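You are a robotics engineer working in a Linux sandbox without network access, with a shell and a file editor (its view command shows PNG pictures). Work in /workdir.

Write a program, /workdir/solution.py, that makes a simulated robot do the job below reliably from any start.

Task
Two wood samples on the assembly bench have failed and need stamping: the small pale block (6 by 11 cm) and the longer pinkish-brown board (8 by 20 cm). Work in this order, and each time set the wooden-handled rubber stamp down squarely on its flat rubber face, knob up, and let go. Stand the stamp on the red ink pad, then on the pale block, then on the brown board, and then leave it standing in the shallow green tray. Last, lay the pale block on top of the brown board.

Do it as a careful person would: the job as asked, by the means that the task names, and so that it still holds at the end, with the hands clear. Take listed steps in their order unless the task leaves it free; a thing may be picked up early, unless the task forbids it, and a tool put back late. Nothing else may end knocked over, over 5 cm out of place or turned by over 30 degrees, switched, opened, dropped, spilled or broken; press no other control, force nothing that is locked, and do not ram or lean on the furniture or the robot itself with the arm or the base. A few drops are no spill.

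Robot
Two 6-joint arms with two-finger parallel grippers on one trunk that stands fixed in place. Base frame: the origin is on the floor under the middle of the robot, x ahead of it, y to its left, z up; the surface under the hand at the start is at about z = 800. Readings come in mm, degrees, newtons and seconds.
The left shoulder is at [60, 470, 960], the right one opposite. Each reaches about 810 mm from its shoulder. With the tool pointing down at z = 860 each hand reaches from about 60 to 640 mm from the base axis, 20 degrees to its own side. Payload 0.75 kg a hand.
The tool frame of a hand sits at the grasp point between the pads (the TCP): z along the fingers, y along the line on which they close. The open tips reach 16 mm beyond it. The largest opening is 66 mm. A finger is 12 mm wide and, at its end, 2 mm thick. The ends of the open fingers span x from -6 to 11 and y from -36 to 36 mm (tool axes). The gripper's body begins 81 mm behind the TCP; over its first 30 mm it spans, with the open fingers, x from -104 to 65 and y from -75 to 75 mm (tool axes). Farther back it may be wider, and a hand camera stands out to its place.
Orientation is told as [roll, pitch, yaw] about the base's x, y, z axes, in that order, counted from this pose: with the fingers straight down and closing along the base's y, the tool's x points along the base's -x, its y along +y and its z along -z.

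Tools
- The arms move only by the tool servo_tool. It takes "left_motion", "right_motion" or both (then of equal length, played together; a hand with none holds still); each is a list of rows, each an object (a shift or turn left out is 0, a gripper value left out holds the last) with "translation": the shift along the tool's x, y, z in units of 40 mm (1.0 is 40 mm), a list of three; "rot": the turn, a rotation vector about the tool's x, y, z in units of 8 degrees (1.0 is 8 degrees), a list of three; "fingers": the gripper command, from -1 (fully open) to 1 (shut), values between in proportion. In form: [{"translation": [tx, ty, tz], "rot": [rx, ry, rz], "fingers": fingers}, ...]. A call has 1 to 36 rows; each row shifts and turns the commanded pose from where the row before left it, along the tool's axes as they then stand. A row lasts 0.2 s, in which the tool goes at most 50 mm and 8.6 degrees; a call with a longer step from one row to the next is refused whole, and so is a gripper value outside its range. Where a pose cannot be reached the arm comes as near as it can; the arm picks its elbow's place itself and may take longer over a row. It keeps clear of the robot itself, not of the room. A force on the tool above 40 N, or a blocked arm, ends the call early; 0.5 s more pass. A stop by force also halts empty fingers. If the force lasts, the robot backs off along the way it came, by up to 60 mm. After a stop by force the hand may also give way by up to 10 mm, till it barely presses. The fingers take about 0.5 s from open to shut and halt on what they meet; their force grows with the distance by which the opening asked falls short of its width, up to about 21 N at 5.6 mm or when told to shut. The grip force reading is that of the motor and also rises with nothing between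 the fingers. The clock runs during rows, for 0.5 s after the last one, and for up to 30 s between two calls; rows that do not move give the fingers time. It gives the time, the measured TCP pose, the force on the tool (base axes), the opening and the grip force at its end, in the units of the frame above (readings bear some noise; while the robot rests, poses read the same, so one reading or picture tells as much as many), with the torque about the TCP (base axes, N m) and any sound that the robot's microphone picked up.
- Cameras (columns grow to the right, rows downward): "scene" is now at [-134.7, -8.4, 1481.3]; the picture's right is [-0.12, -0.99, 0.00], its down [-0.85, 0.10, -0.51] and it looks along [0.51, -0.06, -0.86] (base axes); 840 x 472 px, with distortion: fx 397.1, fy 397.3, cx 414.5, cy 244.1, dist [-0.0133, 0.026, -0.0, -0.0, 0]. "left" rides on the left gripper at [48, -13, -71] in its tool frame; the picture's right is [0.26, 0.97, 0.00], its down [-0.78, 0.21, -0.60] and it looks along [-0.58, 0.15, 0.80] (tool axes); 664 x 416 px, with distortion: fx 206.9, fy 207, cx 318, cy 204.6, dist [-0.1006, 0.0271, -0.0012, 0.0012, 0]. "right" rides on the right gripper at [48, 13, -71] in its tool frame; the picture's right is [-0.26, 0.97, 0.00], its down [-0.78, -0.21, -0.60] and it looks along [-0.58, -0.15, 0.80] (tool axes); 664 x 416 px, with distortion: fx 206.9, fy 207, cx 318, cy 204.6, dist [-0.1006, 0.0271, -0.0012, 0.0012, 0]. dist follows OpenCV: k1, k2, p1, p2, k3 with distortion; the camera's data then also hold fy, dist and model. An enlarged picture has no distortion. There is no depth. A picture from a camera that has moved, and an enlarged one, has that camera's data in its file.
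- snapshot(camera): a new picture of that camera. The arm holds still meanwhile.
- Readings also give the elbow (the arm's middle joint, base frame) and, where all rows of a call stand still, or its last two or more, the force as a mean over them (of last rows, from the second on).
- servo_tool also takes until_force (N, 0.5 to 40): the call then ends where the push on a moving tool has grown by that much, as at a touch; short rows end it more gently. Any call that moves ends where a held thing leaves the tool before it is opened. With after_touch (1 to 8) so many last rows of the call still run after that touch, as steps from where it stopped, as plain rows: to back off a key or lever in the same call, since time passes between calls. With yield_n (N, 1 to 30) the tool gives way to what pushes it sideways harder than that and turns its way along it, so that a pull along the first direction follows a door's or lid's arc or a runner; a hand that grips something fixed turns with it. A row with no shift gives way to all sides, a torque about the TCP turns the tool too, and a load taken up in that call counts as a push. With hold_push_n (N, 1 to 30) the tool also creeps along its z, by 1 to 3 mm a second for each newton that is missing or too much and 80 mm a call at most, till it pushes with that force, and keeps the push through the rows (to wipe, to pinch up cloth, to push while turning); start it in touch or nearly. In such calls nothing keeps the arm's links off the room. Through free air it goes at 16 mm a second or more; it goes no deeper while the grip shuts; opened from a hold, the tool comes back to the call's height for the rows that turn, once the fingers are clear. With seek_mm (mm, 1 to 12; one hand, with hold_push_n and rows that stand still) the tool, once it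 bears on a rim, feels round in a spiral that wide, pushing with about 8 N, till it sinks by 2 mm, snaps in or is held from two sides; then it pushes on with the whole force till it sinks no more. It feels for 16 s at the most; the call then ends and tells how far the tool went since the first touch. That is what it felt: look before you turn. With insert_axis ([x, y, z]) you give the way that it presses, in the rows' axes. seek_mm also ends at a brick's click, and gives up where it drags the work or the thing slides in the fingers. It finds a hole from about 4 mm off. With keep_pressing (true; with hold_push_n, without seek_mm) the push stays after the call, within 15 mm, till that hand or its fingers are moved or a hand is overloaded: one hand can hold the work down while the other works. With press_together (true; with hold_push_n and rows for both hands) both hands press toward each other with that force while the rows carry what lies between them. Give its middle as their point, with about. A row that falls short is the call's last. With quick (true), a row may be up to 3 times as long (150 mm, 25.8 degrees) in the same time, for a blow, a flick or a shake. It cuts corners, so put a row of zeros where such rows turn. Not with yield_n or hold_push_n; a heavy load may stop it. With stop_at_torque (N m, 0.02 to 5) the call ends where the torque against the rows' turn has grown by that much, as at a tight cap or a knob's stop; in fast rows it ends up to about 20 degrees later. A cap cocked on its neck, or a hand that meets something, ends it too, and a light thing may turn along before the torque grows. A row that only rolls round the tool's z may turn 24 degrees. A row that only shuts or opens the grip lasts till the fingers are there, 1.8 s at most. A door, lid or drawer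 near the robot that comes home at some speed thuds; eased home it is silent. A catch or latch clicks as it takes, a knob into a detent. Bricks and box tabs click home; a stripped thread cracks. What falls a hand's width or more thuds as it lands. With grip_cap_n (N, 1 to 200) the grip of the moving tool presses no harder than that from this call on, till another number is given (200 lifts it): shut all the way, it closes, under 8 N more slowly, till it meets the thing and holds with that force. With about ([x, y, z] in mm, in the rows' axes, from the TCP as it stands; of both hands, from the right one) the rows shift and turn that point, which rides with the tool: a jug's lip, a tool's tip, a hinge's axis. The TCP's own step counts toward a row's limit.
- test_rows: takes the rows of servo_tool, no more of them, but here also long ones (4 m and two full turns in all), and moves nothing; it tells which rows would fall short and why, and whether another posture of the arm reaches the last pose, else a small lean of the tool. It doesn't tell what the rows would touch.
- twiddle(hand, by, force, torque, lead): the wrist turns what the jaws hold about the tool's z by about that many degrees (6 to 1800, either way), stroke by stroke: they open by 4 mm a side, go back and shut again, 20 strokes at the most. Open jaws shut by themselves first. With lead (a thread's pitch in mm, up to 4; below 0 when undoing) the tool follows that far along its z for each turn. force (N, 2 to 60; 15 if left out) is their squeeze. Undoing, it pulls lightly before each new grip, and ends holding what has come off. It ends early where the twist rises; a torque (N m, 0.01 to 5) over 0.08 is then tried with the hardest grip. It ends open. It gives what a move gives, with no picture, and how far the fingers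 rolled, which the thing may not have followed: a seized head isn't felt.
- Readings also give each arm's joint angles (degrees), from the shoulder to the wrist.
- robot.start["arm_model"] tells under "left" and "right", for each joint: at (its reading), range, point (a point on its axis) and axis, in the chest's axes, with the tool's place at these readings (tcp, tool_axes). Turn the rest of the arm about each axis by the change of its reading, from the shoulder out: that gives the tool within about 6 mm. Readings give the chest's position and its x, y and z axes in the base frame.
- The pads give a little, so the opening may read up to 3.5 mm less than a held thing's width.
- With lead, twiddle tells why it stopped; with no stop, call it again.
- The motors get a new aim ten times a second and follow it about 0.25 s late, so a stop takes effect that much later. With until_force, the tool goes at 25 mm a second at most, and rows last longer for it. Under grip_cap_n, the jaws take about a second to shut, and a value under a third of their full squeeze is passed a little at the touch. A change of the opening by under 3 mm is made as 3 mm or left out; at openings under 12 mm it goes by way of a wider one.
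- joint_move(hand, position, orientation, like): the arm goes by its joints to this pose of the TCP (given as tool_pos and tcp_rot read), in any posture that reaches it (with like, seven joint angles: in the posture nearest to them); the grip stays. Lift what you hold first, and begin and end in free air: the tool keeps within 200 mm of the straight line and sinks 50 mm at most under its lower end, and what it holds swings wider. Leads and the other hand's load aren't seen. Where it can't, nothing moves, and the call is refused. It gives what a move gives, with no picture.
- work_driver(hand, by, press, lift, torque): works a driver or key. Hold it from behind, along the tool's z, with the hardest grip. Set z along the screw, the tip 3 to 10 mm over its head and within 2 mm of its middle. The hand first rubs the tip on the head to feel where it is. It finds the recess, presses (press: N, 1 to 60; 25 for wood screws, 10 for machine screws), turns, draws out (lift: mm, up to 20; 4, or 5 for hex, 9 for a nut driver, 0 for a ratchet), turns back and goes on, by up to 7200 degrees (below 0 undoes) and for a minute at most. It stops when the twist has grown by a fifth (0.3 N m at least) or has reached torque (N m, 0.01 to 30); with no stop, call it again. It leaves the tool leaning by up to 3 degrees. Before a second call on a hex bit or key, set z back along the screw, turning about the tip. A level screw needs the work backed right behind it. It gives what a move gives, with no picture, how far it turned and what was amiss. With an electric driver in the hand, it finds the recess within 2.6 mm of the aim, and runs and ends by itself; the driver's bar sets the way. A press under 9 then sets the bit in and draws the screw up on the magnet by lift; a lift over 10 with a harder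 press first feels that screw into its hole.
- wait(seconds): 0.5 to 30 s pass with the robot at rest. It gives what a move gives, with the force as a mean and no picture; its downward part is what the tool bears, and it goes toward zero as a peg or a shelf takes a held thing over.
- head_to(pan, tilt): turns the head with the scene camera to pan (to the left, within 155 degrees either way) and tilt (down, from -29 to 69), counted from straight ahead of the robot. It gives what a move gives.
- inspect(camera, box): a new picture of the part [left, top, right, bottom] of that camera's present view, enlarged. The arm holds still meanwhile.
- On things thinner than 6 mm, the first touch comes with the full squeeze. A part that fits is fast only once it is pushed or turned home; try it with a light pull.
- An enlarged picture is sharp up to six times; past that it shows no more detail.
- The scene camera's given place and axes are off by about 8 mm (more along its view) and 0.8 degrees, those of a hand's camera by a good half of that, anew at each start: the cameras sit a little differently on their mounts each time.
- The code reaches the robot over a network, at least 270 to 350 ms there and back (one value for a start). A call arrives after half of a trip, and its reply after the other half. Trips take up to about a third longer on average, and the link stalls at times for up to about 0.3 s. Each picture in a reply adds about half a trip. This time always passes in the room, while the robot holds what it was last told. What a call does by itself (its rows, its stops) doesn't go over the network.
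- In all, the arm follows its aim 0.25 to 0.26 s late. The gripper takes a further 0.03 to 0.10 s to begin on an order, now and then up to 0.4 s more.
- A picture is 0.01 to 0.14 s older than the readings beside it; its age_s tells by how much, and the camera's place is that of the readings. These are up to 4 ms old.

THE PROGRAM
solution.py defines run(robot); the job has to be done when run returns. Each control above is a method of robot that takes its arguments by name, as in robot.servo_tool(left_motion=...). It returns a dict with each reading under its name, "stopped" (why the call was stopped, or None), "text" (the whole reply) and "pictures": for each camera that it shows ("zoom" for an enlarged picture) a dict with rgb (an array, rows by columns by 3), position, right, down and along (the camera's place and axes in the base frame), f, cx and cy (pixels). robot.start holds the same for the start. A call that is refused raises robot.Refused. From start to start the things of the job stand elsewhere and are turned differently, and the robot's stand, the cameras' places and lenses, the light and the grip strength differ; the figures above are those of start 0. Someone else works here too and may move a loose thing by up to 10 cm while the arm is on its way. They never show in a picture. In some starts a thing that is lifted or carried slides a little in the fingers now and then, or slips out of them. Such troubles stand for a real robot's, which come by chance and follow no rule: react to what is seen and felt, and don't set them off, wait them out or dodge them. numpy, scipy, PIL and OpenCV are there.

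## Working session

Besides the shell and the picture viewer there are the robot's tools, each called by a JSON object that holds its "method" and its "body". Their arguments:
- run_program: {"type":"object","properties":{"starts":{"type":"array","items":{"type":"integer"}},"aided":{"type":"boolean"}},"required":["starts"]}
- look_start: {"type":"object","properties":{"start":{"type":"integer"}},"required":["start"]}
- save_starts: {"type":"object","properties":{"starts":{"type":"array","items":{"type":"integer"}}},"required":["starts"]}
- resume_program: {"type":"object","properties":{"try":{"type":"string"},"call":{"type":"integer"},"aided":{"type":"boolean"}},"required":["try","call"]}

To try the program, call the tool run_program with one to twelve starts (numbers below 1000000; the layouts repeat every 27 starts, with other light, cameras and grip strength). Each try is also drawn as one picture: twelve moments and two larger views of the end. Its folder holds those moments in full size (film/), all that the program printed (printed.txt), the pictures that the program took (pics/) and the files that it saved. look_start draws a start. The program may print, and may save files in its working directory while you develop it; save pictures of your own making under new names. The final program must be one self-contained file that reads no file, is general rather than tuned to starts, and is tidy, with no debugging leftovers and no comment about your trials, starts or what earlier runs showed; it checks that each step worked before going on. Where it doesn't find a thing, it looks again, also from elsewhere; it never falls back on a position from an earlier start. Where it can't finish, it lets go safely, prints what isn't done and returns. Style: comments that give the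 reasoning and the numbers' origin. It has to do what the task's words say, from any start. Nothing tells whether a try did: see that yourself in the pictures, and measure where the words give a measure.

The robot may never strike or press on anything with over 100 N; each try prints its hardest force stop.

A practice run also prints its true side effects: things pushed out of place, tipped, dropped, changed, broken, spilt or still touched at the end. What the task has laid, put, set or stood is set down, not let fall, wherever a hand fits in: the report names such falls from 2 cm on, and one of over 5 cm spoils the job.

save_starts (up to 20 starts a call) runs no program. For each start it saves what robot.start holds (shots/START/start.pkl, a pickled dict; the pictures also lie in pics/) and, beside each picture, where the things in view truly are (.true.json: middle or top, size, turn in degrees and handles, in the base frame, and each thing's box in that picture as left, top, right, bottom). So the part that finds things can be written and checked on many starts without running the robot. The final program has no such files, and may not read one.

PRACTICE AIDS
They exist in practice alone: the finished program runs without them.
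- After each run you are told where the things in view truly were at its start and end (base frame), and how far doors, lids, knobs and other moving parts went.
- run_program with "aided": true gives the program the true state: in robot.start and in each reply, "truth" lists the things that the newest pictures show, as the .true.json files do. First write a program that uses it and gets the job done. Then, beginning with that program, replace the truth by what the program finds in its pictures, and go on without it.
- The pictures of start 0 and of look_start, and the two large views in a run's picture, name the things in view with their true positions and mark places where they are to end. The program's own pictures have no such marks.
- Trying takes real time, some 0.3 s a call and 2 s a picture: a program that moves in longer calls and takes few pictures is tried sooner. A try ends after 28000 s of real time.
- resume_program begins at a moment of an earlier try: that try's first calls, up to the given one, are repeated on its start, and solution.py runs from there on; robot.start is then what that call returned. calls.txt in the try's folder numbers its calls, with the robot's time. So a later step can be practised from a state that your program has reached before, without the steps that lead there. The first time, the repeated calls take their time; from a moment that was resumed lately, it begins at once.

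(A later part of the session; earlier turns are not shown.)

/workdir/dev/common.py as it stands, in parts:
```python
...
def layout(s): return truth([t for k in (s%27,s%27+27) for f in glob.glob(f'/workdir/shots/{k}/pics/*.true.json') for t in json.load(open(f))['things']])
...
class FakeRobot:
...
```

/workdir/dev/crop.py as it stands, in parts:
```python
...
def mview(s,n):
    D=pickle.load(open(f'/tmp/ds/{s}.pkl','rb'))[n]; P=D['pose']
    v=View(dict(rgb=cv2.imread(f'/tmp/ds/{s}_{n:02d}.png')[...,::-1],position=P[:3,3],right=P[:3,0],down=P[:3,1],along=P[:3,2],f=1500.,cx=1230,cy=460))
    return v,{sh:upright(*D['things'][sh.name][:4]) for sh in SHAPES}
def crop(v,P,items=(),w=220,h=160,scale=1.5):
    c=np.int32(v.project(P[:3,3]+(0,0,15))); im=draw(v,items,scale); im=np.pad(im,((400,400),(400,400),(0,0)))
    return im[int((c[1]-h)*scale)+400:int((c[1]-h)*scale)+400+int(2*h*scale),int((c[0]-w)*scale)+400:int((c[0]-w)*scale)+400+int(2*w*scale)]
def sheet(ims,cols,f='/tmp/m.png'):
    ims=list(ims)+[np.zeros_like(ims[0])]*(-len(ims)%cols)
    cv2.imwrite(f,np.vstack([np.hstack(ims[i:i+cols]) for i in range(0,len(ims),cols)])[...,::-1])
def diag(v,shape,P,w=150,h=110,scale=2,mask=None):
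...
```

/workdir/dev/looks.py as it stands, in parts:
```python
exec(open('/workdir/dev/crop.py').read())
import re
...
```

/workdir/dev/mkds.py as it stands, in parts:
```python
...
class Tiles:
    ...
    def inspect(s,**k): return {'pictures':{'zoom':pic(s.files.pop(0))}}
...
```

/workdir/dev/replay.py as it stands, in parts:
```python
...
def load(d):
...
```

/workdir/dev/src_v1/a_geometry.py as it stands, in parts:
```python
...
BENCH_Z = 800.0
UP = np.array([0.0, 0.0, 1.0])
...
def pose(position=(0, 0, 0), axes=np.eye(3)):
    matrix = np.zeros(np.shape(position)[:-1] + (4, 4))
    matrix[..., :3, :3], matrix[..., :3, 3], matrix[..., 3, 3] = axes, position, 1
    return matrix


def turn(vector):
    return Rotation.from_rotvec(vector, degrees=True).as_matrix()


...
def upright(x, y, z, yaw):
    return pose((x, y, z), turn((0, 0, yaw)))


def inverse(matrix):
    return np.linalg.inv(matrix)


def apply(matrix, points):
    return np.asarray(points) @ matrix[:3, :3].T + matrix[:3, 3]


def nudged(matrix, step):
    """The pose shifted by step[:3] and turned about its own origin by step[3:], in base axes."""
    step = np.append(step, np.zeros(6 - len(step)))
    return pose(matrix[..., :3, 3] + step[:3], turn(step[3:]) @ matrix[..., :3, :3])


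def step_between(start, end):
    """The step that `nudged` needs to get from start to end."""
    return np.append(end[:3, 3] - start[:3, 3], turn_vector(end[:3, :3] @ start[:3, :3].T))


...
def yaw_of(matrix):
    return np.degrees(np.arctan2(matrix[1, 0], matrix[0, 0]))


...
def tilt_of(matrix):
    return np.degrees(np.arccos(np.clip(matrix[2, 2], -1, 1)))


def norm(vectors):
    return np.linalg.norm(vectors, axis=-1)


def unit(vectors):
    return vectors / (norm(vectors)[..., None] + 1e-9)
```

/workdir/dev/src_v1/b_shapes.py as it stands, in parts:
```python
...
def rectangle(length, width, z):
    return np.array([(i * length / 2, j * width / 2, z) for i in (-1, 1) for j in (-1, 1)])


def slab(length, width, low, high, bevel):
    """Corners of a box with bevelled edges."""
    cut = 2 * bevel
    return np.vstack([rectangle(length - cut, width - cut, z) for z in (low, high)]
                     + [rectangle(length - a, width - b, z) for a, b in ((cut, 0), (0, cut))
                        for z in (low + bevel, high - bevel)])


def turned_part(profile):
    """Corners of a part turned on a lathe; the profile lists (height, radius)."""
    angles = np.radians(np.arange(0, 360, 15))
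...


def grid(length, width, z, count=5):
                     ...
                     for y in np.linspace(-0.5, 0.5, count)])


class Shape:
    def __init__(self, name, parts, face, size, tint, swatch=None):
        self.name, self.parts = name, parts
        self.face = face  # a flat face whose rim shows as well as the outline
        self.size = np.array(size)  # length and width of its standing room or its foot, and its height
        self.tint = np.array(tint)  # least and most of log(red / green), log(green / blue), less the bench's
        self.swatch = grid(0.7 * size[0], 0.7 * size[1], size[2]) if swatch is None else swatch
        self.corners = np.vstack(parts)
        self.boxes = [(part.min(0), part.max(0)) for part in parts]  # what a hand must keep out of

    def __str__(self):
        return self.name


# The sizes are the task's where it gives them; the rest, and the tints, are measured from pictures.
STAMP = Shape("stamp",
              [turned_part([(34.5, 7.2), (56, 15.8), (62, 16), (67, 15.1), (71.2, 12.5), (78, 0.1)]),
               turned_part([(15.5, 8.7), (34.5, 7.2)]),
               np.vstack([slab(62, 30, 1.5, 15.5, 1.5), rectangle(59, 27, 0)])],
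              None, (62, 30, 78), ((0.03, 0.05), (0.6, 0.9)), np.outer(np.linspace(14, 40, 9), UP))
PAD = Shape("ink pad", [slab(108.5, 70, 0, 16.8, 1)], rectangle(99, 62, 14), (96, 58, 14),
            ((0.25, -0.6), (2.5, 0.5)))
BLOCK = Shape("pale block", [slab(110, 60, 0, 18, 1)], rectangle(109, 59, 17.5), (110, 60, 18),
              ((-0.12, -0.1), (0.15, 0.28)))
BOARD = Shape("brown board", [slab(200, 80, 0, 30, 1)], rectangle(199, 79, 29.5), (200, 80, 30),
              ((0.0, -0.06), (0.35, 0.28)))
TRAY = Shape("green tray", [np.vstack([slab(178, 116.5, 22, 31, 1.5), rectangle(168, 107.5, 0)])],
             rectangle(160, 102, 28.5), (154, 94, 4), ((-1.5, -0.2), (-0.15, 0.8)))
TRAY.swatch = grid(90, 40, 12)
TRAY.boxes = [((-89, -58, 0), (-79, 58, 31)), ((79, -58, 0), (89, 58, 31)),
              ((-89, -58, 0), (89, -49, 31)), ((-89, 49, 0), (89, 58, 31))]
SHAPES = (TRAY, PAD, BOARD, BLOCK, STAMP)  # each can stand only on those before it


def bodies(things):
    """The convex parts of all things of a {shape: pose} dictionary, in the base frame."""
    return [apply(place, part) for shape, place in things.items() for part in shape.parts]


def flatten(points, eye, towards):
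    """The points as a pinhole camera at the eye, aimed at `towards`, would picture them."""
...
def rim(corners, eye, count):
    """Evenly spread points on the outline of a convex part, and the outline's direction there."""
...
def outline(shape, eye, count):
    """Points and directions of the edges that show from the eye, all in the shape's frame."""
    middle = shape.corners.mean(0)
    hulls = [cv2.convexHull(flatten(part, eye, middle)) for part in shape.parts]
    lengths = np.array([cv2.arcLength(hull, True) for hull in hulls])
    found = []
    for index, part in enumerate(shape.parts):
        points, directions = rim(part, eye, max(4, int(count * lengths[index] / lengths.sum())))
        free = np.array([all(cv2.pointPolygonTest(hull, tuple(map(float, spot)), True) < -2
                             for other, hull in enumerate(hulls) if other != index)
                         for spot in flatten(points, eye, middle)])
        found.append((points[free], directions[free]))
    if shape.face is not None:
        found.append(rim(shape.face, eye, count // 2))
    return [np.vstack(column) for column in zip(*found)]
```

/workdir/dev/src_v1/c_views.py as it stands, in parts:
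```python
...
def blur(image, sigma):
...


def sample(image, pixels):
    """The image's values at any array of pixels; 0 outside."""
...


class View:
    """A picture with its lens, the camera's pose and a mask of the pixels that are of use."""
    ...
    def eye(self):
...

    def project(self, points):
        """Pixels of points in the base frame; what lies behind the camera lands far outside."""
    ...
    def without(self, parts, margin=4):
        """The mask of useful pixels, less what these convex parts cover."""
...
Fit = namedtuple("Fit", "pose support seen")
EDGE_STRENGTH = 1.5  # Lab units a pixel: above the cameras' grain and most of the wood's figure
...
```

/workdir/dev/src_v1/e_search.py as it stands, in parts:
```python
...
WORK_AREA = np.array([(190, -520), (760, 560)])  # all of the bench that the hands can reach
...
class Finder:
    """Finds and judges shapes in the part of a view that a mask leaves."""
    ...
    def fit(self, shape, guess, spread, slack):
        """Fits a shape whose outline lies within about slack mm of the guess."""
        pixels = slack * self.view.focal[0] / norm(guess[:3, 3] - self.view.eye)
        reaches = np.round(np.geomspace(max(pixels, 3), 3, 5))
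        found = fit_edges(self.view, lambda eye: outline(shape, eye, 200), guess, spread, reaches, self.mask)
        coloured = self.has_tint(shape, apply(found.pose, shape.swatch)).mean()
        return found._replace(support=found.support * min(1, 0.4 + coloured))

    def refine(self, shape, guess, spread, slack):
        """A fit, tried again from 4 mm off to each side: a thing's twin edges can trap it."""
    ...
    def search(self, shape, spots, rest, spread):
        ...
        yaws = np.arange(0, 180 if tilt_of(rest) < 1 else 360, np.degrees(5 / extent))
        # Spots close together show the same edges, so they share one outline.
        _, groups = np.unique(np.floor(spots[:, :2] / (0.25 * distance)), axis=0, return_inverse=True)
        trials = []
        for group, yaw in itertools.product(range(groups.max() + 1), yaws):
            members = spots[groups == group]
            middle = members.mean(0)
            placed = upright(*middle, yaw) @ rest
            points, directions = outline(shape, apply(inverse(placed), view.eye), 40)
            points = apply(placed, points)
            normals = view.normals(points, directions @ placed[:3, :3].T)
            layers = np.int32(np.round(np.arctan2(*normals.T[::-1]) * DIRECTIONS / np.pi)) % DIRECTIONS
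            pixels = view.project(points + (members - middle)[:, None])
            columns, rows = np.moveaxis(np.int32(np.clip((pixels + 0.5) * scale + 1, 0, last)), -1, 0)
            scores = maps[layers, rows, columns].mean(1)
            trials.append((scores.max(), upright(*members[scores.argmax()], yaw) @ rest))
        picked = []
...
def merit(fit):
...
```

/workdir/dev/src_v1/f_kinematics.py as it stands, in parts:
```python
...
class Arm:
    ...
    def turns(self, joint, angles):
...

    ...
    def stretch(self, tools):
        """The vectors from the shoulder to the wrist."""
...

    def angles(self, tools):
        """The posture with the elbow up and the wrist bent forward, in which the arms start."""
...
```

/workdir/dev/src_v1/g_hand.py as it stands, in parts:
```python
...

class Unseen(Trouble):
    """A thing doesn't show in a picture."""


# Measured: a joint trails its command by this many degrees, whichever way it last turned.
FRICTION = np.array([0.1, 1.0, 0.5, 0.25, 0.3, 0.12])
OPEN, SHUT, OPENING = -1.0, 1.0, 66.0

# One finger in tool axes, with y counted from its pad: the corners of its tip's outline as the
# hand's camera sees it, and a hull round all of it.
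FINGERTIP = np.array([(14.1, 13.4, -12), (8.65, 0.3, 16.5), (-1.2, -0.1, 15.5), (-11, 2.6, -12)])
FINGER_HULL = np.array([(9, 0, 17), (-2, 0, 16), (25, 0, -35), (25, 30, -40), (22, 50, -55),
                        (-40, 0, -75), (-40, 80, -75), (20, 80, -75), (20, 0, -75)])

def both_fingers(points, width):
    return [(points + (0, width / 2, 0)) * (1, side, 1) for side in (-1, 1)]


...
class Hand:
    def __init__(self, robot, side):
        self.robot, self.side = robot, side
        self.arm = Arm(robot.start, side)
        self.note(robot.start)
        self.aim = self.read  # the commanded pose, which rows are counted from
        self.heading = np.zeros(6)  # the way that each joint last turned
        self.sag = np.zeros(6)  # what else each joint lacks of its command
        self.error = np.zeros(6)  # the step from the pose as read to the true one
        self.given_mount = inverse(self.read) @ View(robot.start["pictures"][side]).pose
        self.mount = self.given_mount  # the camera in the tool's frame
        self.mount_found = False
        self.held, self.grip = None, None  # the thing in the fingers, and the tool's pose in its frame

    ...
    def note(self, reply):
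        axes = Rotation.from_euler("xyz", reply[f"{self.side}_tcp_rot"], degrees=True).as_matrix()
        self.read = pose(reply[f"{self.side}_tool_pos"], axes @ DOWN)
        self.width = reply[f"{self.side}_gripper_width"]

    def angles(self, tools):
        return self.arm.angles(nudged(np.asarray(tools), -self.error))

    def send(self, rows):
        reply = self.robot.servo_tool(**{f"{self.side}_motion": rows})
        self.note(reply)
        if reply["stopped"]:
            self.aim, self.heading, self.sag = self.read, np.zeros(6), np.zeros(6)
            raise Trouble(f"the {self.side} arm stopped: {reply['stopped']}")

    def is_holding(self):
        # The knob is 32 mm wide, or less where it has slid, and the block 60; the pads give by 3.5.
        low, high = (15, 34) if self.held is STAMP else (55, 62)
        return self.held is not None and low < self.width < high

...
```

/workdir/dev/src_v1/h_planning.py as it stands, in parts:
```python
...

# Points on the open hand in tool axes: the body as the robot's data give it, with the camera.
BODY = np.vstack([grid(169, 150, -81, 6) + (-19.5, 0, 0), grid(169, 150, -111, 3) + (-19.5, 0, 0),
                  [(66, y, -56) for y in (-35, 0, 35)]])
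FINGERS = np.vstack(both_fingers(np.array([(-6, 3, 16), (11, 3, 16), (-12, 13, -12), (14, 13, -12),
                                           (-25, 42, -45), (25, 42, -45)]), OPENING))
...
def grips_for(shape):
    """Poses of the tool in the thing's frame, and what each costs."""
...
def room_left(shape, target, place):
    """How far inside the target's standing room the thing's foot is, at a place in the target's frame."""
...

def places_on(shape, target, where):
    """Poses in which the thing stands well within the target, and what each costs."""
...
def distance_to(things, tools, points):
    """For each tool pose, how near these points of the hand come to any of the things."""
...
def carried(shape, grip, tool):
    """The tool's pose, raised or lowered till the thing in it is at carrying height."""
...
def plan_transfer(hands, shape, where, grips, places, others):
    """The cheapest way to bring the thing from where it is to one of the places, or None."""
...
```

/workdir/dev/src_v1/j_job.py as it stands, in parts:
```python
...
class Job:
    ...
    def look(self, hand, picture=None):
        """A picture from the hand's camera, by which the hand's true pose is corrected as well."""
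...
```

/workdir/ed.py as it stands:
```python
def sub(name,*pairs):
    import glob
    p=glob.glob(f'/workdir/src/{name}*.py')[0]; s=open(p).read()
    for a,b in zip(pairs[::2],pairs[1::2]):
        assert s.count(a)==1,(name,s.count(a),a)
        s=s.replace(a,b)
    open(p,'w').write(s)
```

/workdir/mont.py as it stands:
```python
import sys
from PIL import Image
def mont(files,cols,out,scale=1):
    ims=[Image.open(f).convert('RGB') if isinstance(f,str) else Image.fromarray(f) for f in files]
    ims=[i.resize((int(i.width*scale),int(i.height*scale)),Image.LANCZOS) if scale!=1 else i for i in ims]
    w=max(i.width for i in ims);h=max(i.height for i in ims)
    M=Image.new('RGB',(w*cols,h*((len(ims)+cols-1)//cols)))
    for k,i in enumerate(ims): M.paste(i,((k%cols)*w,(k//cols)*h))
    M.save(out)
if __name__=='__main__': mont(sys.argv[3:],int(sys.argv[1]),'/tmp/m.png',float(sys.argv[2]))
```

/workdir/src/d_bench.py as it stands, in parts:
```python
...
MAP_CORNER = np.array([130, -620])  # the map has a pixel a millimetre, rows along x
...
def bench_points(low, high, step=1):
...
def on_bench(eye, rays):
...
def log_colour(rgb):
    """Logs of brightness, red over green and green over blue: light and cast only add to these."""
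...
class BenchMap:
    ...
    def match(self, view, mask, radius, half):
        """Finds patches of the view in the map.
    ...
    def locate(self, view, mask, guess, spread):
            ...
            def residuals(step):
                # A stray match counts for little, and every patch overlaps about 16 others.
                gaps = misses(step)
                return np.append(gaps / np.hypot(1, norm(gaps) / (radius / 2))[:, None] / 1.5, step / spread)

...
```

```bash
cd /workdir && sed -i 's|/ 1.5, step / spread|/ np.sqrt(16), step / spread|' src/d_bench.py && python3 - <<'E'
from ed import sub
sub('c_','''    agrees = ((np.abs(offsets - slopes @ step) < 1.5) & (strengths > EDGE_STRENGTH)
''','''    # The shapes are right to about 1.3 mm, and an edge is found to about 1.5 pixels.
    tolerance = np.clip(1.3 * view.focal[0] / norm(apply(current, points) - view.eye), 1.5, 2.3)
    agrees = ((np.abs(offsets - slopes @ step) < tolerance) & (strengths > EDGE_STRENGTH)
''')
sub('e_','''    @cached_property
    def tints(self):
        """The picture's colours relative to the bench's, which rids them of light and cast."""
        colours = log_colour(blur(self.view.rgb, 1.5))
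        pixels = self.view.project(bench_points(*WORK_AREA, 5))
        bench = sample(colours, pixels)[sample(self.view.clear, pixels) > 0]
        return colours[..., 1:] - np.median(bench[bench[:, 0] > np.percentile(bench[:, 0], 90) - 0.6, 1:], axis=0)

    def has_tint(self, shape, points):
        """Whether each point has about the shape's colour or is hidden."""
        pixels = self.view.project(points)
        tints = sample(self.tints, pixels)
''','''    def has_tint(self, shape, points):
        """Whether each point has about the shape's colour or is hidden."""
        pixels = self.view.project(points)
        tints = (log_colour(sample(self.smooth, pixels)) - self.bench_colour)[:, 1:]
''','''        self.view, self.mask = view, mask

''','''        self.view, self.mask = view, mask
        self.smooth = blur(view.rgb, 1.5)
        # Colours are judged against the bench's, which rids them of light and cast.
        pixels = view.project(bench_points(*WORK_AREA, 5))
        colours = log_colour(sample(self.smooth, pixels)[sample(mask, pixels) > 0])
        self.bench_colour = np.median(colours[colours[:, 0] > np.percentile(colours[:, 0], 90) - 0.6], axis=0)

''')
sub('a_','''from contextlib import suppress
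from functools import cached_property
''','''from contextlib import suppress
''')
E
cat > src/i_bench.py <<'E'


# ---------------------------------------------------------------------------
# What stands where on the bench
# ---------------------------------------------------------------------------

# How far a pose may differ from a guess: (x, y, z) in mm, then turns about them in degrees.
FLAT = np.array([10, 10, 0.01, 0.01, 0.01, 8])
NEARLY_FLAT = np.array([10, 10, 1.5, 0.7, 0.7, 8])
ANY_HEIGHT = np.array([15, 15, 15, 1, 1, 8])
ANY_WAY = np.array([8, 8, 8, 15, 15, 15])
FOUND = 0.7  # the merit of true fits is above this, that of chance ones below
SURE = 0.8  # no use in searching on for a better fit than this


def lying(shape, tipped):
    """The thing's pose when it is tipped over like this, with its middle over the origin."""
    tipped = pose(axes=turn(tipped))
    corners = apply(tipped, shape.corners)
    return nudged(tipped, -np.append(corners.mean(0)[:2], corners[:, 2].min()))


# A fallen stamp lies on its knob and on a long or a short side of its foot.
FALLEN_STAMP = [lying(STAMP, (89, 0, 0)), lying(STAMP, (0, 108, 0))]


def top_of(shape, place):
    return apply(place, shape.corners)[:, 2].max()


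class Bench:
    def __init__(self, robot):
        self.robot = robot
        self.things = {}  # shape: pose
        self.lost = {}  # shape: where it was before it went missing
        self.map = None
        self.correction = np.zeros(6)  # the step from the scene camera's given pose to its true one

    def others(self, *shapes):
        return {shape: place for shape, place in self.things.items() if shape not in shapes}

    # --- The scene camera ---

    def enlarged(self, middle):
        """A picture, enlarged 3.8 times, round a direction given as slopes to the camera's axis."""
        lens = self.robot.start["pictures"]["scene"]
        box = (middle + np.outer((-1, 1), (0.28, 0.157))) * lens["f"] + (lens["cx"], lens["cy"])
        return self.robot.inspect(camera="scene", box=box.ravel().round().tolist())["pictures"]["zoom"]

    def corrected(self, picture):
        view = View(picture)
        self.camera = view.pose = nudged(view.pose, self.correction)
        return view

    def overview(self):
        """Six enlarged pictures joined into one of the whole work area."""
        focal, size = 1500.0, (2460, 920)
        joined = np.zeros((*size[::-1], 3), np.uint8)
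        for tile in map(self.enlarged, itertools.product((-0.54, 0, 0.54), (-0.15, 0.15))):
            scale = focal / tile["f"]
            mapping = [[scale, 0, size[0] / 2 - scale * tile["cx"]], [0, scale, size[1] / 2 - scale * tile["cy"]]]
            cv2.warpAffine(tile["rgb"], np.array(mapping), size, joined, borderMode=cv2.BORDER_TRANSPARENT)
        return self.corrected(dict(tile, rgb=joined, f=focal, cx=size[0] / 2, cy=size[1] / 2))

    def closeup(self, shape):
        ray = apply(inverse(self.camera), self.things[shape][:3, 3])
        return self.corrected(self.enlarged(np.clip(ray[:2] / ray[2], (-0.7, -0.4), (0.7, 0.4))))

    # --- Finding things ---

    def lowered(self, shape, points):
        """The points, each put on the bench or on what the thing would stand on there."""
        points = points * (1, 1, 0) + BENCH_Z * UP
        for other, place in self.others(shape, STAMP).items():
            if shape is STAMP or shape is BLOCK:
                inside = np.all(np.abs(apply(inverse(place), points)[:, :2]) < other.size[:2] / 2, axis=1)
                points[inside, 2] = np.maximum(points[inside, 2], place[2, 3] + other.size[2])
        return points

    def fit(self, view, shape, guess, spread):
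        """The fit of a thing that rests within a few millimetres of the guess; higher ones hide it."""
        if tilt_of(guess) < 5:
            guess = upright(*self.lowered(shape, guess[None, :3, 3])[0], yaw_of(guess))
        else:
            spread = ANY_WAY
        higher = {other: place for other, place in self.others(shape).items()
                  if top_of(other, place) > top_of(shape, guess) + 5}
        return Finder(view, view.without(bodies(higher))).refine(shape, guess, spread, 5)

    def search(self, view, shape, spread, near, radius):
        """The best fit of a thing within the radius of a point, whatever it rests on."""
        finder = Finder(view, view.without(bodies(self.others(*SHAPES[:SHAPES.index(shape) + 1]))))
        spots = np.float64(bench_points(*WORK_AREA, 4).reshape(-1, 3))
        spots = self.lowered(shape, spots[norm(spots - near) < radius])
        fits = [finder.search(shape, spots, np.eye(4), spread)]
        if shape is STAMP and merit(fits[0]) < SURE:
            fits += [finder.search(shape, spots, rest, ANY_WAY) for rest in FALLEN_STAMP]
        return max(fits, key=merit)

    def find(self, view, shape, spread):
        """Looks for the thing where it last was, then round there, then anywhere; True if it is found."""
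        last = self.things.pop(shape, self.lost.get(shape))
        fit = Fit(np.eye(4), 0.0, 0.0) if last is None else self.fit(view, shape, last, spread)
        if last is not None and merit(fit) < SURE:  # things are moved by 10 cm at most
            fit = max(fit, self.search(view, shape, spread, last[:3, 3], 130), key=merit)
        if merit(fit) < FOUND:
            fit = self.search(view, shape, spread, 0, np.inf)
        log("survey", shape, show(fit.pose), f"{fit.support:.2f} {fit.seen:.2f}")  # DEV
        self.lost[shape] = last
        if merit(fit) > FOUND:
            self.things[shape] = fit.pose
        return shape in self.things

    def find_all(self, view, spread):
        """Finds the things from the top down, so that what stands on each is known and can be masked."""
        for shape in reversed(SHAPES):
            self.find(view, shape, spread)
        self.map = BenchMap(view, view.without(bodies(self.things), 6))

    # --- Where the cameras truly are ---

    def locate(self, view, spread):
        """Corrects a hand's view by the bench's grain; returns the mask of the bare bench, or None."""
        guess = view.pose
        # The things' masks fit only once the camera's pose is about right, so it takes two goes.
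        for _ in range(2):
            before, mask = view.pose, view.without(bodies(self.things))
            if not self.map.locate(view, mask, guess, spread):
                return None
            if np.all(np.abs(step_between(before, view.pose)) < (3, 3, 3, 1, 1, 1)):
                break
        return mask

    def level(self, view, hand_views):
        """Corrects the scene camera's tilt and height, which are given about 1 degree and 1 cm off.

        A tilt skews the map, so that no pose of a hand's camera can match it; the height follows
        from how large the two wood samples look.
        """
        matches = [(other.pose, *self.map.match(other, mask, 5, 16))
                   for other in hand_views if (mask := self.locate(other, UNLOCATED)) is not None]

        def misses(values):
            gaps = [values[:2] / 0.8]
            for (camera, rays, mapped, weights), step in zip(matches, values[2:].reshape(-1, 6)):
                camera = nudged(camera, step)
                gap = (on_bench(camera[:3, 3], rays @ camera[:3, :3].T)
                       - on_bench(view.eye, (mapped - view.eye) @ turn((*values[:2], 0)).T))
                gaps.append(np.einsum("nij,nj->ni", weights, gap).ravel())
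            return np.concatenate(gaps)

        tilt = least_squares(misses, np.zeros(2 + 6 * len(matches)), loss="cauchy").x[:2]
        given, view.pose = view.pose, nudged(view.pose, (0, 0, 0, *tilt, 0))
        finder, heights = Finder(view, view.clear), []
        for shape in {BOARD, BLOCK} & set(self.things):
            guess = upright(*apply(view.pose @ inverse(given), self.things[shape][:3, 3]), yaw_of(self.things[shape]))
            heights.append(finder.fit(shape, guess, ANY_HEIGHT * (1, 1, 1, 0, 0, 1), 3).pose[2, 3] - BENCH_Z)
        view.pose = nudged(view.pose, -np.mean(heights or 0) * UP)
        self.correction = step_between(given, view.pose)
        log("level", len(matches), self.correction, heights)  # DEV

    # --- Places ---

    def free_places(self, shape):
        """Upright poses for the thing on bare bench or where it is now, the nearest first."""
        where = self.things[shape]
        spots = np.vstack([where[:3, 3] * (1, 1, 0) + BENCH_Z * UP,
                           bench_points((280, -260), (540, 340), 50).reshape(-1, 3)])
        foot = grid(*(shape.size[:2] + 30), 0, 9)
        for spot, yaw in itertools.product(sorted(spots, key=lambda spot: norm(spot - where[:3, 3])), range(0, 180, 30)):
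            place = upright(*spot, yaw)
            points = apply(place, foot)
            bare = sample(np.uint8(self.map.bare), (points[:, :2] - MAP_CORNER)[:, ::-1]) > 0
            own = distance_to({shape: where}, pose(points), np.zeros((1, 3))) < 25
            if (bare | own).mean() > 0.95 and distance_to(self.others(shape), place[None], foot)[0] > 5:
                yield place

    def room_on(self, shape, target):
        """How far inside the target's rim the thing stands; below 0 if it doesn't stand flat on it."""
        place = inverse(self.things[target]) @ self.things[shape]
        if tilt_of(place) > 5 or abs(place[2, 3] - target.size[2]) > 8:
            return -np.inf
        return room_left(shape, target, place)

    def stands_on(self, shape, target):
        return shape in self.things and target in self.things and self.room_on(shape, target) > -2
E
cat >> dev/common.py <<'E'
def show(P): return "(%.1f %.1f %.1f yaw %.1f tilt %.1f)" % (*P[:3, 3], yaw_of(P), tilt_of(P))
E
cat > /tmp/sv.py <<'E'
exec(open('/workdir/dev/crop.py').read())
def log(*a): pass
for a in sys.argv[1:]:
    s,n=map(int,a.split('_')); v,_=mview(s,n); _,T=mview(s,0)
    b=Bench(None); b.things=dict(T) if n else {}
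    if n>0 and a!='100_1':
        b.things[STAMP]=nudged(T[TRAY],(2,2,4))
        if s<106 and not(s==100 and n<5): b.things[BLOCK]=nudged(T[BOARD],(2,2,30))
    t=time.time(); b.find_all(v,FLAT); t=time.time()-t; out=[]
    for sh in SHAPES:
        if sh not in b.things: out.append(f'{sh.name[-4:]} MISSING'); continue
        f=b.fit(v,sh,b.things[sh],FLAT)
        # best chance fit: spots more than 25 mm away from the true place
        F=Finder(v,v.without(bodies(b.others(*SHAPES[:SHAPES.index(sh)+1])))); sp=np.float64(bench_points(*WORK_AREA,4).reshape(-1,3)); sp=b.lowered(sh,sp[norm((sp-f.pose[:3,3])[:,:2])>30])
        g=F.search(sh,sp,np.eye(4),FLAT)
        out.append('%s(%.0f %.0f %.0f) %.2f/%.2f'%(sh.name[-4:],*f.pose[:3,3],merit(f),merit(g)))
    print(a,'%.1fs'%t,' '.join(out),flush=True)
E
export OMP_NUM_THREADS=1; python3 /tmp/sv.py 100_0 100_1 100_2 100_5 101_0 101_1 102_0 102_1 103_0 103_1 > /tmp/a.txt 2>&1 & python3 /tmp/sv.py 104_0 104_1 104_2 105_0 105_1 106_0 106_4 107_0 107_1 >/tmp/b.txt 2>&1; wait; cat /tmp/a.txt /tmp/b.txt | cut -c1-190
```

```text
100_0 14.7s tray(544 -221 800) 0.89/0.63  pad(573 -32 800) 0.86/0.37 oard(395 -84 800) 0.97/0.64 lock(441 97 800) 0.98/0.68 tamp(454 -4 800) 0.87/0.51
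100_1 0.9s tray(544 -221 800) 0.88/0.63  pad(573 -32 800) 0.81/0.31 oard(395 -84 800) 0.99/0.63 lock(441 97 800) 0.98/0.68 tamp(578 -36 814) 0.93/0.59
100_2 0.4s tray(544 -222 800) 0.83/0.61  pad(573 -32 800) 0.86/0.54 oard(395 -84 800) 0.98/0.64 lock(441 97 800) 0.98/0.71 tamp(544 -222 804) 0.89/0.52
100_5 0.4s tray(544 -221 800) 0.85/0.46  pad(573 -32 800) 0.88/0.55 oard(395 -84 800) 0.99/0.69 lock(396 -85 830) 0.98/0.64 tamp(547 -222 804) 0.85/0.52
101_0 16.0s tray(529 -316 800) 0.79/0.52  pad(586 -143 800) 0.76/0.30 oard(418 -196 800) 0.99/0.59 lock(351 100 800) 0.98/0.54 tamp(484 -106 800) 0.92/0.39
101_1 2.4s tray(529 -316 800) 0.79/0.51  pad(586 -143 800) 0.77/0.44 oard(418 -196 800) 0.97/0.58 lock(420 -195 830) 0.97/0.61 tamp(518 -310 804) 0.90/0.46
102_0 19.6s tray(403 -61 800) 0.93/0.46  pad(643 247 800) 0.88/0.29 oard(353 106 800) 0.98/0.67 lock(349 336 800) 0.98/0.64 tamp(485 287 800) 0.78/0.50
102_1 0.3s tray(403 -62 800) 0.93/0.56  pad(643 247 800) 0.88/0.54 oard(354 106 800) 0.99/0.70 lock(353 104 830) 0.99/0.67 tamp(402 -60 804) 0.91/0.33
103_0 14.8s tray(425 -54 800) 0.86/0.37  pad(627 230 800) 0.80/0.27 oard(299 167 800) 0.99/0.62 lock(423 380 800) 0.96/0.52 tamp(408 261 800) 0.92/0.42
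103_1 0.4s tray(426 -54 800) 0.86/0.37  pad(627 230 800) 0.80/0.50 oard(299 167 800) 0.87/0.59 lock(298 166 830) 0.99/0.62 tamp(428 -52 804) 0.89/0.42
104_0 14.4s tray(420 -108 800) 0.86/0.54  pad(635 59 800) 0.95/0.34 oard(278 130 800) 0.98/0.62 lock(301 387 800) 0.98/0.69 tamp(420 225 800) 0.93/0.45
104_1 0.3s tray(420 -108 800) 0.83/0.49  pad(635 59 800) 0.94/0.53 oard(278 130 800) 0.88/0.58 lock(276 129 830) 0.97/0.69 tamp(419 -108 804) 0.98/0.45
104_2 0.8s tray(420 -107 800) 0.82/0.44  pad(635 59 800) 0.94/0.62 oard(278 130 800) 0.87/0.63 lock(276 129 830) 0.98/0.68 tamp(385 -132 804) 0.82/0.45
105_0 14.9s tray(504 -204 800) 0.90/0.68  pad(587 -8 800) 0.90/0.25 oard(342 -174 800) 0.95/0.76 lock(379 62 800) 0.97/0.69 tamp(463 -19 800) 0.95/0.44
105_1 0.3s tray(504 -204 800) 0.92/0.68  pad(587 -8 800) 0.91/0.56 oard(342 -174 800) 0.81/0.64 lock(341 -175 830) 0.99/0.64 tamp(506 -202 804) 0.87/0.50
106_0 14.4s tray(414 -146 800) 0.92/0.55  pad(621 81 800) 0.85/0.29 oard(359 -1 800) 0.97/0.64 lock(433 277 800) 0.97/0.67 tamp(382 92 800) 0.93/0.48
106_4 1.2s tray(414 -146 800) 0.92/0.52  pad(621 81 800) 0.85/0.41 oard(360 -1 800) 0.96/0.65 lock(343 201 800) 0.98/0.66 tamp(417 -147 804) 0.94/0.46
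107_0 14.8s tray(529 -186 800) 0.88/0.66  pad(612 114 800) 0.90/0.24 oard(413 -30 800) 1.00/0.69 lock(358 85 800) 0.96/0.59 tamp(480 133 800) 0.88/0.44
107_1 1.2s tray(529 -186 800) 0.92/0.65  pad(612 114 800) 0.91/0.60 oard(413 -30 800) 1.00/0.71 lock(383 179 800) 0.98/0.56 tamp(529 -186 804) 0.81/0.50
```

```bash
cd /workdir && grep -E "ink pad" runs/011_start103/log.txt | head -8 | cut -c1-110; cat > /tmp/t.py <<'E'
exec(open('/workdir/dev/crop.py').read())
v,T=mview(103,0); F=Finder(v,v.clear); ims=[]
for g in (T[PAD],upright(627,230,800,yaw_of(T[PAD]))):
    f=F.fit(PAD,g,FLAT,2); print(show(f.pose),f.support); ims.append(diag(v,PAD,f.pose,w=130,h=100,scale=3.4))
sheet(ims,2)
E
python3 /tmp/t.py
```

```text
survey ink pad (633.6 234.4 796.9 yaw 62.2 tilt 0.5) 0.78
survey ink pad (631.9 229.0 800.0 yaw 62.2 tilt 0.0) 0.78
plan stamp ink pad left 1.7 (408.2 262.0 864.0 yaw -76.3 tilt 145.0) (632.0 228.9 878.0 yaw 137.2 tilt 145.0)
  sight ink pad [ 0.   0.5 -0.  -0.  -0.  -0.6] 0.98 0.29 tint [118.6  -5.7]
  sight ink pad [ 0.5 -0.3 -0.5 -0.1 -0.1  0.6] 0.97 0.52 tint [31.6  3.1]
  sight ink pad [ 0.3 -0.1 -0.5 -0.1 -0.1 -0.2] 0.88 0.87 tint [28.1  2.3]
survey ink pad (631.9 229.0 800.0 yaw 62.2 tilt 0.0) 0.79
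survey ink pad (631.9 229.0 800.0 yaw 62.2 tilt 0.0) 0.79
(631.3 228.4 800.0 yaw 62.2 tilt 0.0) 0.7866666666666666
(627.3 230.5 800.0 yaw 62.2 tilt 0.0) 0.7966666666666666
```

View /tmp/m.png

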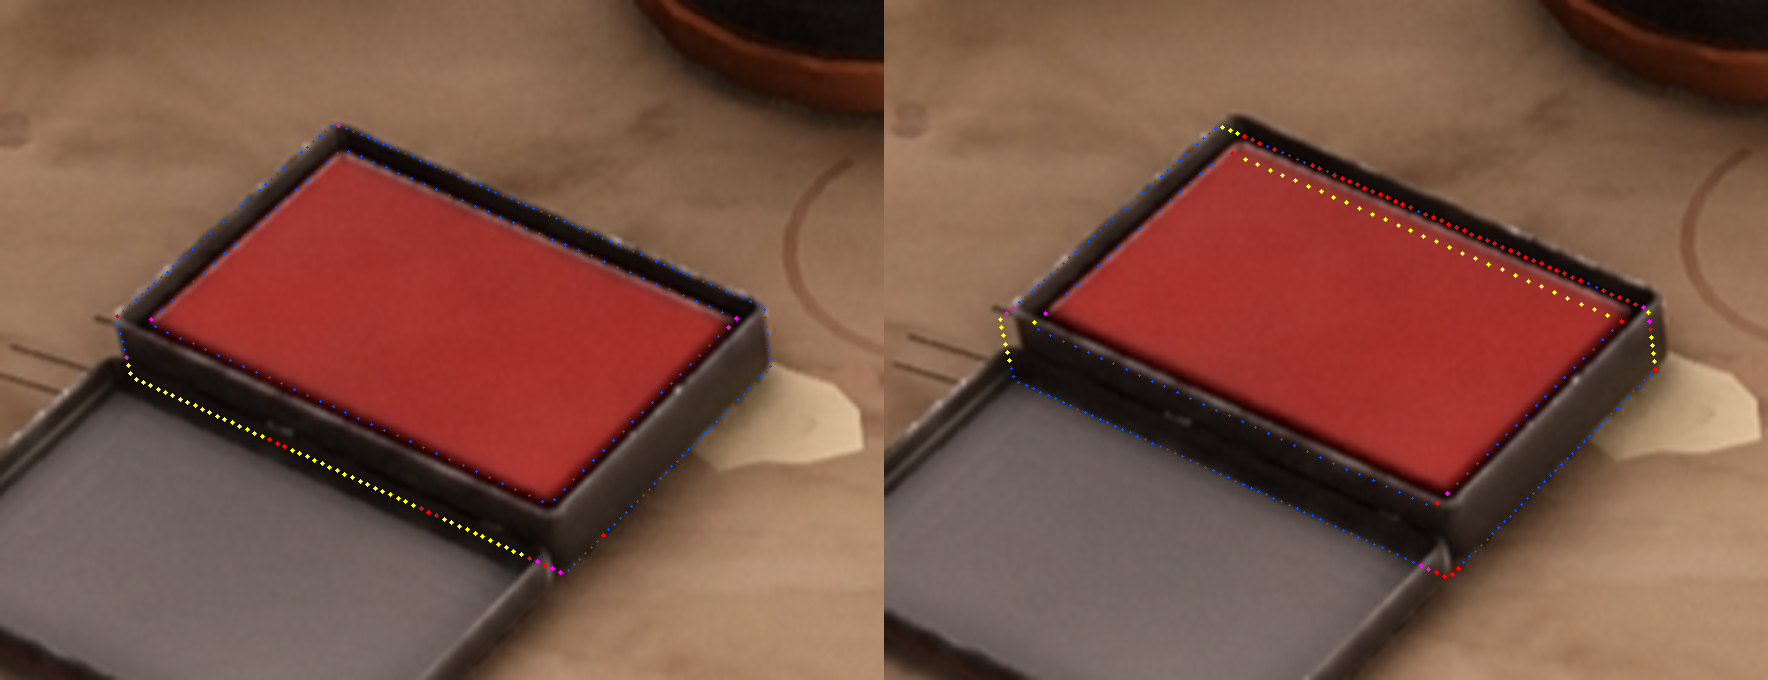

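```bash
cd /workdir && python3 - <<'E'
from ed import sub
s=open('src/b_shapes.py').read()
a=s.index('class Shape:'); b=s.index('def bodies')
s=s[:a]+'''class Shape:
    def __init__(self, name, parts, size, tint, least_merit, face=None, face_share=0, swatch=None, boxes=None):
        self.name, self.parts, self.corners = name, parts, np.vstack(parts)
        self.size = np.array(size)  # length and width of its standing room or its foot, and its height
        self.tint = np.array(tint)  # least and most of log(red / green), log(green / blue), less the bench's
        self.least_merit = least_merit  # between that of a true fit and that of a chance one
        self.face, self.face_share = face, face_share  # a flat face, and how much its rim counts beside the outline
        self.swatch = grid(0.7 * size[0], 0.7 * size[1], size[2]) if swatch is None else swatch  # shows the tint
        self.boxes = boxes or [(part.min(0), part.max(0)) for part in parts]  # what a hand must keep out of

    def __str__(self):
        return self.name


# The sizes are the task's where it gives them; the rest, and the tints, are measured from pictures.
STAMP = Shape("stamp",
              [turned_part([(34.5, 7.2), (56, 15.8), (62, 16), (67, 15.1), (71.2, 12.5), (78, 0.1)]),
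               turned_part([(15.5, 8.7), (34.5, 7.2)]),
               np.vstack([slab(62, 30, 1.5, 15.5, 1.5), rectangle(59, 27, 0)])],
              size=(62, 30, 78), tint=((0.03, 0.05), (0.6, 0.9)), least_merit=0.62,
              swatch=np.outer(np.linspace(14, 40, 9), UP))
# The tin's outline is black on black beside its lid, so the pad is known by the rim of its felt.
PAD = Shape("ink pad", [slab(108.5, 70, 0, 16.8, 1)],
            size=(96, 58, 14), tint=((0.25, -0.6), (2.5, 0.5)), least_merit=0.62,
            face=rectangle(99, 62, 14), face_share=1)
BLOCK = Shape("pale block", [slab(110, 60, 0, 18, 1)],
              size=(110, 60, 18), tint=((-0.12, -0.1), (0.15, 0.28)), least_merit=0.74,
              face=rectangle(109, 59, 17.5), face_share=1 / 3)
BOARD = Shape("brown board", [slab(200, 80, 0, 30, 1)],
              size=(200, 80, 30), tint=((0.0, -0.06), (0.35, 0.28)), least_merit=0.72,
              face=rectangle(199, 79, 29.5), face_share=1 / 3)
TRAY = Shape("green tray", [np.vstack([slab(178, 116.5, 22, 31, 1.5), rectangle(168, 107.5, 0)])],
             size=(154, 94, 4), tint=((-1.5, -0.2), (-0.15, 0.8)), least_merit=0.66,
             face=rectangle(160, 102, 28.5), face_share=1 / 3, swatch=grid(90, 40, 12),
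             boxes=[((-89, -58, 0), (-79, 58, 31)), ((79, -58, 0), (89, 58, 31)),
                    ((-89, -58, 0), (89, -49, 31)), ((-89, 49, 0), (89, 58, 31))])
SHAPES = (TRAY, PAD, BOARD, BLOCK, STAMP)  # each can stand only on those before it


'''+s[b:]
open('src/b_shapes.py','w').write(s)
sub('b_','''    lengths = np.array([cv2.arcLength(hull, True) for hull in hulls])
    found = []
    for index, part in enumerate(shape.parts):
        points, directions = rim(part, eye, max(4, int(count * lengths[index] / lengths.sum())))
''','''    lengths = np.array([cv2.arcLength(hull, True) for hull in hulls])
    counts = np.int32(count * (1 - shape.face_share) * lengths / lengths.sum())
    found = [rim(shape.face, eye, int(count * shape.face_share))] if shape.face_share else []
    for index in np.flatnonzero(counts):
        points, directions = rim(shape.parts[index], eye, counts[index])
''','''    if shape.face is not None:
        found.append(rim(shape.face, eye, count // 2))
''','')
sub('e_','outline(shape, eye, 200)','outline(shape, eye, 240)','view.eye), 40)','view.eye), 48)')
sub('i_','''FOUND = 0.7  # the merit of true fits is above this, that of chance ones below
SURE = 0.8  # no use in searching on for a better fit than this
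''','''SURE = 0.8  # chance fits stay below this merit
''','''        if merit(fit) < FOUND:
''','''        if merit(fit) < shape.least_merit:
''','''        if merit(fit) > FOUND:
''','''        if merit(fit) >= shape.least_merit:
''','''        self.correction = np.zeros(6)  # the step from the scene camera's given pose to its true one
''','''        self.camera = None  # the scene camera's true pose
        self.correction = np.zeros(6)  # the step from its given pose to that
''')
sub('g_','''class Unseen(Trouble):
    """A thing doesn't show in a picture."""


''','','''OPEN, SHUT, OPENING = -1.0, 1.0, 66.0
''','''OPEN, SHUT, OPENING = -1.0, 1.0, 66.0
# How far a hand may be from where it is read, and how much that changes with a new posture.
UNLOCATED = np.repeat((15, 4), 3)
DRIFT = np.repeat((6, 1.7), 3)
''','''

def both_fingers''','''# The gripper's body as the robot's data give it, with the camera.
BODY = np.vstack([grid(169, 150, -81, 6) + (-19.5, 0, 0), grid(169, 150, -111, 3) + (-19.5, 0, 0),
                  [(66, y, -56) for y in (-35, 0, 35)]])
BALL = unit(np.array(list(itertools.product((-1, 0, 1), repeat=3))))


def both_fingers''','''        self.error = np.zeros(6)  # the step from the pose as read to the true one
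''','''        self.error = np.zeros(6)  # the step from the pose as read to the true one
        self.located = None  # the joints' angles at which that was last measured
''','''        self.width = reply[f"{self.side}_gripper_width"]
''','''        self.width = reply[f"{self.side}_gripper_width"]
        self.elbow = np.array(reply[f"{self.side}_elbow"])

    def hulls(self):
        """Convex parts that hold the whole arm, whose links are up to 10 cm thick."""
        wrist = self.arm.shoulder + self.arm.stretch(self.pose)
        shoulder, elbow, wrist = (joint + 55 * BALL for joint in (self.arm.shoulder, self.elbow, wrist))
        return [np.vstack([shoulder, elbow]), np.vstack([elbow, wrist]), np.vstack([wrist, apply(self.pose, BODY)]),
                *[apply(self.pose, hull) for hull in both_fingers(FINGER_HULL, self.width)]]

    def doubt(self, angles):
        """How far the error may be from the last one measured, in this posture."""
        if self.located is None:
            return UNLOCATED
        return DRIFT * min(1, 0.2 + norm(angles - self.located) / 130)
''')
sub('h_','''# Points on the open hand in tool axes: the body as the robot's data give it, with the camera.
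BODY = np.vstack([grid(169, 150, -81, 6) + (-19.5, 0, 0), grid(169, 150, -111, 3) + (-19.5, 0, 0),
                  [(66, y, -56) for y in (-35, 0, 35)]])
''','''# Points on the open fingers in tool axes.
''')
E
cat dev/pl.py; cat > /tmp/t.py <<'E'
exec(open('/workdir/dev/crop.py').read())
for s in range(100,108):
    v,T=mview(s,0); b=Bench(None); f=b.search(v,PAD,FLAT,0,np.inf); print(show(f.pose),show(T[PAD]),round(f.support,2), round(b.search(v,PAD,ANY_HEIGHT,0,np.inf).pose[2,3],1))
E
python3 /tmp/t.py
```

```text
from common import *
def desc(hand,T):
    q=hand.angles(T)[0]; return 'r%.0f q4 %.0f q5 %.0f q6 %.0f'%(norm(hand.arm.stretch(T)),*q[3:])
for s in range(27):
    st=pickle.load(open(f'shots/{s}/start.pkl','rb')); hands=[Hand(FakeRobot(st),h) for h in ('left','right')]
    T=layout(s); out=[]; t0=time.time()
    if len(T)<5: print(s,'missing',[str(k) for k in SH.values() if k not in T]); continue
    for sh,tg in ((STAMP,PAD),(STAMP,BLOCK),(STAMP,BOARD),(STAMP,TRAY),(BLOCK,BOARD)):
        oth={k:v for k,v in T.items() if k is not sh}; pl=places_on(sh,tg,T[tg])
        p=plan_transfer(hands,sh,T[sh],grips_for(sh),pl,oth)
        if p is None: out.append('NONE'); T[sh]=pl[0][np.argmin(pl[1])]; continue
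        rel=inverse(T[tg])@p.place
        out.append('%s c%.1f l%.0f r%.0f/%.0f a%.0f d%.0f'%(p.hand.side[0],p.cost,np.degrees(np.arcsin(-p.grip[2,0])),norm(p.hand.arm.stretch(T[sh]@p.grip)),norm(p.hand.arm.stretch(p.place@p.grip)),(yaw_of(rel)+90)%180-90,rel[0,3])); T[sh]=p.place
    print(s,' | '.join(out),'%.1fs'%(time.time()-t0))
(573.3 -32.3 800.0 yaw 178.7 tilt 0.0) (574.5 -32.9 800.0 yaw -1.2 tilt 0.0) 0.97 805.8
(585.4 -142.9 800.0 yaw 111.7 tilt 0.0) (586.6 -143.4 800.0 yaw 111.5 tilt 0.0) 0.89 799.0
(642.4 247.2 800.0 yaw 3.7 tilt 0.0) (641.8 247.2 800.0 yaw -176.4 tilt 0.0) 0.97 803.3
(631.2 228.4 800.0 yaw 62.2 tilt 0.0) (631.9 229.0 800.0 yaw 62.2 tilt 0.0) 0.96 798.8
(634.9 58.7 800.0 yaw 7.5 tilt 0.0) (635.9 59.3 800.0 yaw 7.4 tilt 0.0) 0.98 805.0
(586.9 -8.4 800.0 yaw 170.5 tilt 0.0) (587.8 -8.2 800.0 yaw 170.4 tilt 0.0) 0.98 799.5
(621.1 81.2 800.0 yaw 110.3 tilt 0.0) (620.9 81.9 800.0 yaw 110.2 tilt 0.0) 0.97 830.7
(611.7 113.6 800.0 yaw 1.8 tilt 0.0) (612.2 114.2 800.0 yaw 1.8 tilt 0.0) 0.97 801.7
```

```bash
cd /workdir && cat > dev/vis.py <<'E'
from common import *
cam=pose((-124.5,4.4,1492.7),np.array([[0.0535,-0.9986,0.0],[-0.776,-0.0416,-0.6294],[0.6285,0.0337,-0.7771]]).T)
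v=View(dict(rgb=np.zeros((920,2460,3),np.uint8),position=cam[:3,3],right=cam[:3,0],down=cam[:3,1],along=cam[:3,2],f=1500.,cx=1230,cy=460))
def put(hand,tool,w):
    a=hand.arm; q=a.angles(tool)[0]; hand.read=tool; hand.width=w
    hand.elbow=a.shoulder+a.turns(0,q[:1]-a.home[0])[0]@a.turns(1,q[1:2]-a.home[1])[0]@(a.elbow-a.shoulder)
def seen(hand,tool,sh,grip,tg,T):
    put(hand,tool,28 if sh is STAMP else 59); m=v.without(hand.hulls()+bodies({sh:tool@inverse(grip)}))
    pts,_=outline(tg,apply(inverse(T[tg]),v.eye),200); return (sample(m,v.project(apply(T[tg],pts)))>0).mean()
for s in range(27):
    st=pickle.load(open(f'shots/{s}/start.pkl','rb')); T=layout(s); out=[]
    for sh,tg in ((STAMP,PAD),(STAMP,BLOCK),(STAMP,BOARD),(STAMP,TRAY),(BLOCK,BOARD)):
        hands=[Hand(FakeRobot(st),h) for h in ('left','right')]
        oth={k:x for k,x in T.items() if k is not sh}; pl=places_on(sh,tg,T[tg])
        p=plan_transfer(hands,sh,T[sh],grips_for(sh),pl,oth); tool=p.place@p.grip
        out.append('%s %.2f %.2f %.2f'%(p.hand.side[0],*[seen(p.hand,t,sh,p.grip,tg,T) for t in (carried(sh,p.grip,T[sh]@p.grip),carried(sh,p.grip,tool),tool)])); T[sh]=p.place
    print(s,' | '.join(out))
E
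PYTHONPATH=dev python3 dev/vis.py
```

```text
Traceback (most recent call last):
  File "/workdir/dev/vis.py", line 1, in <module>
    from common import *
  File "/workdir/dev/common.py", line 4, in <module>
    for f in sorted(glob.glob('/workdir/src/*.py')): exec(compile(open(f).read(),f,'exec'))
                                                     ~~~~^^^^^^^^^^^^^^^^^^^^^^^^^^^^^^^^^^
  File "/workdir/src/a_geometry.py", line 5, in <module>
    import cv2
ModuleNotFoundError: No module named 'cv2'
```

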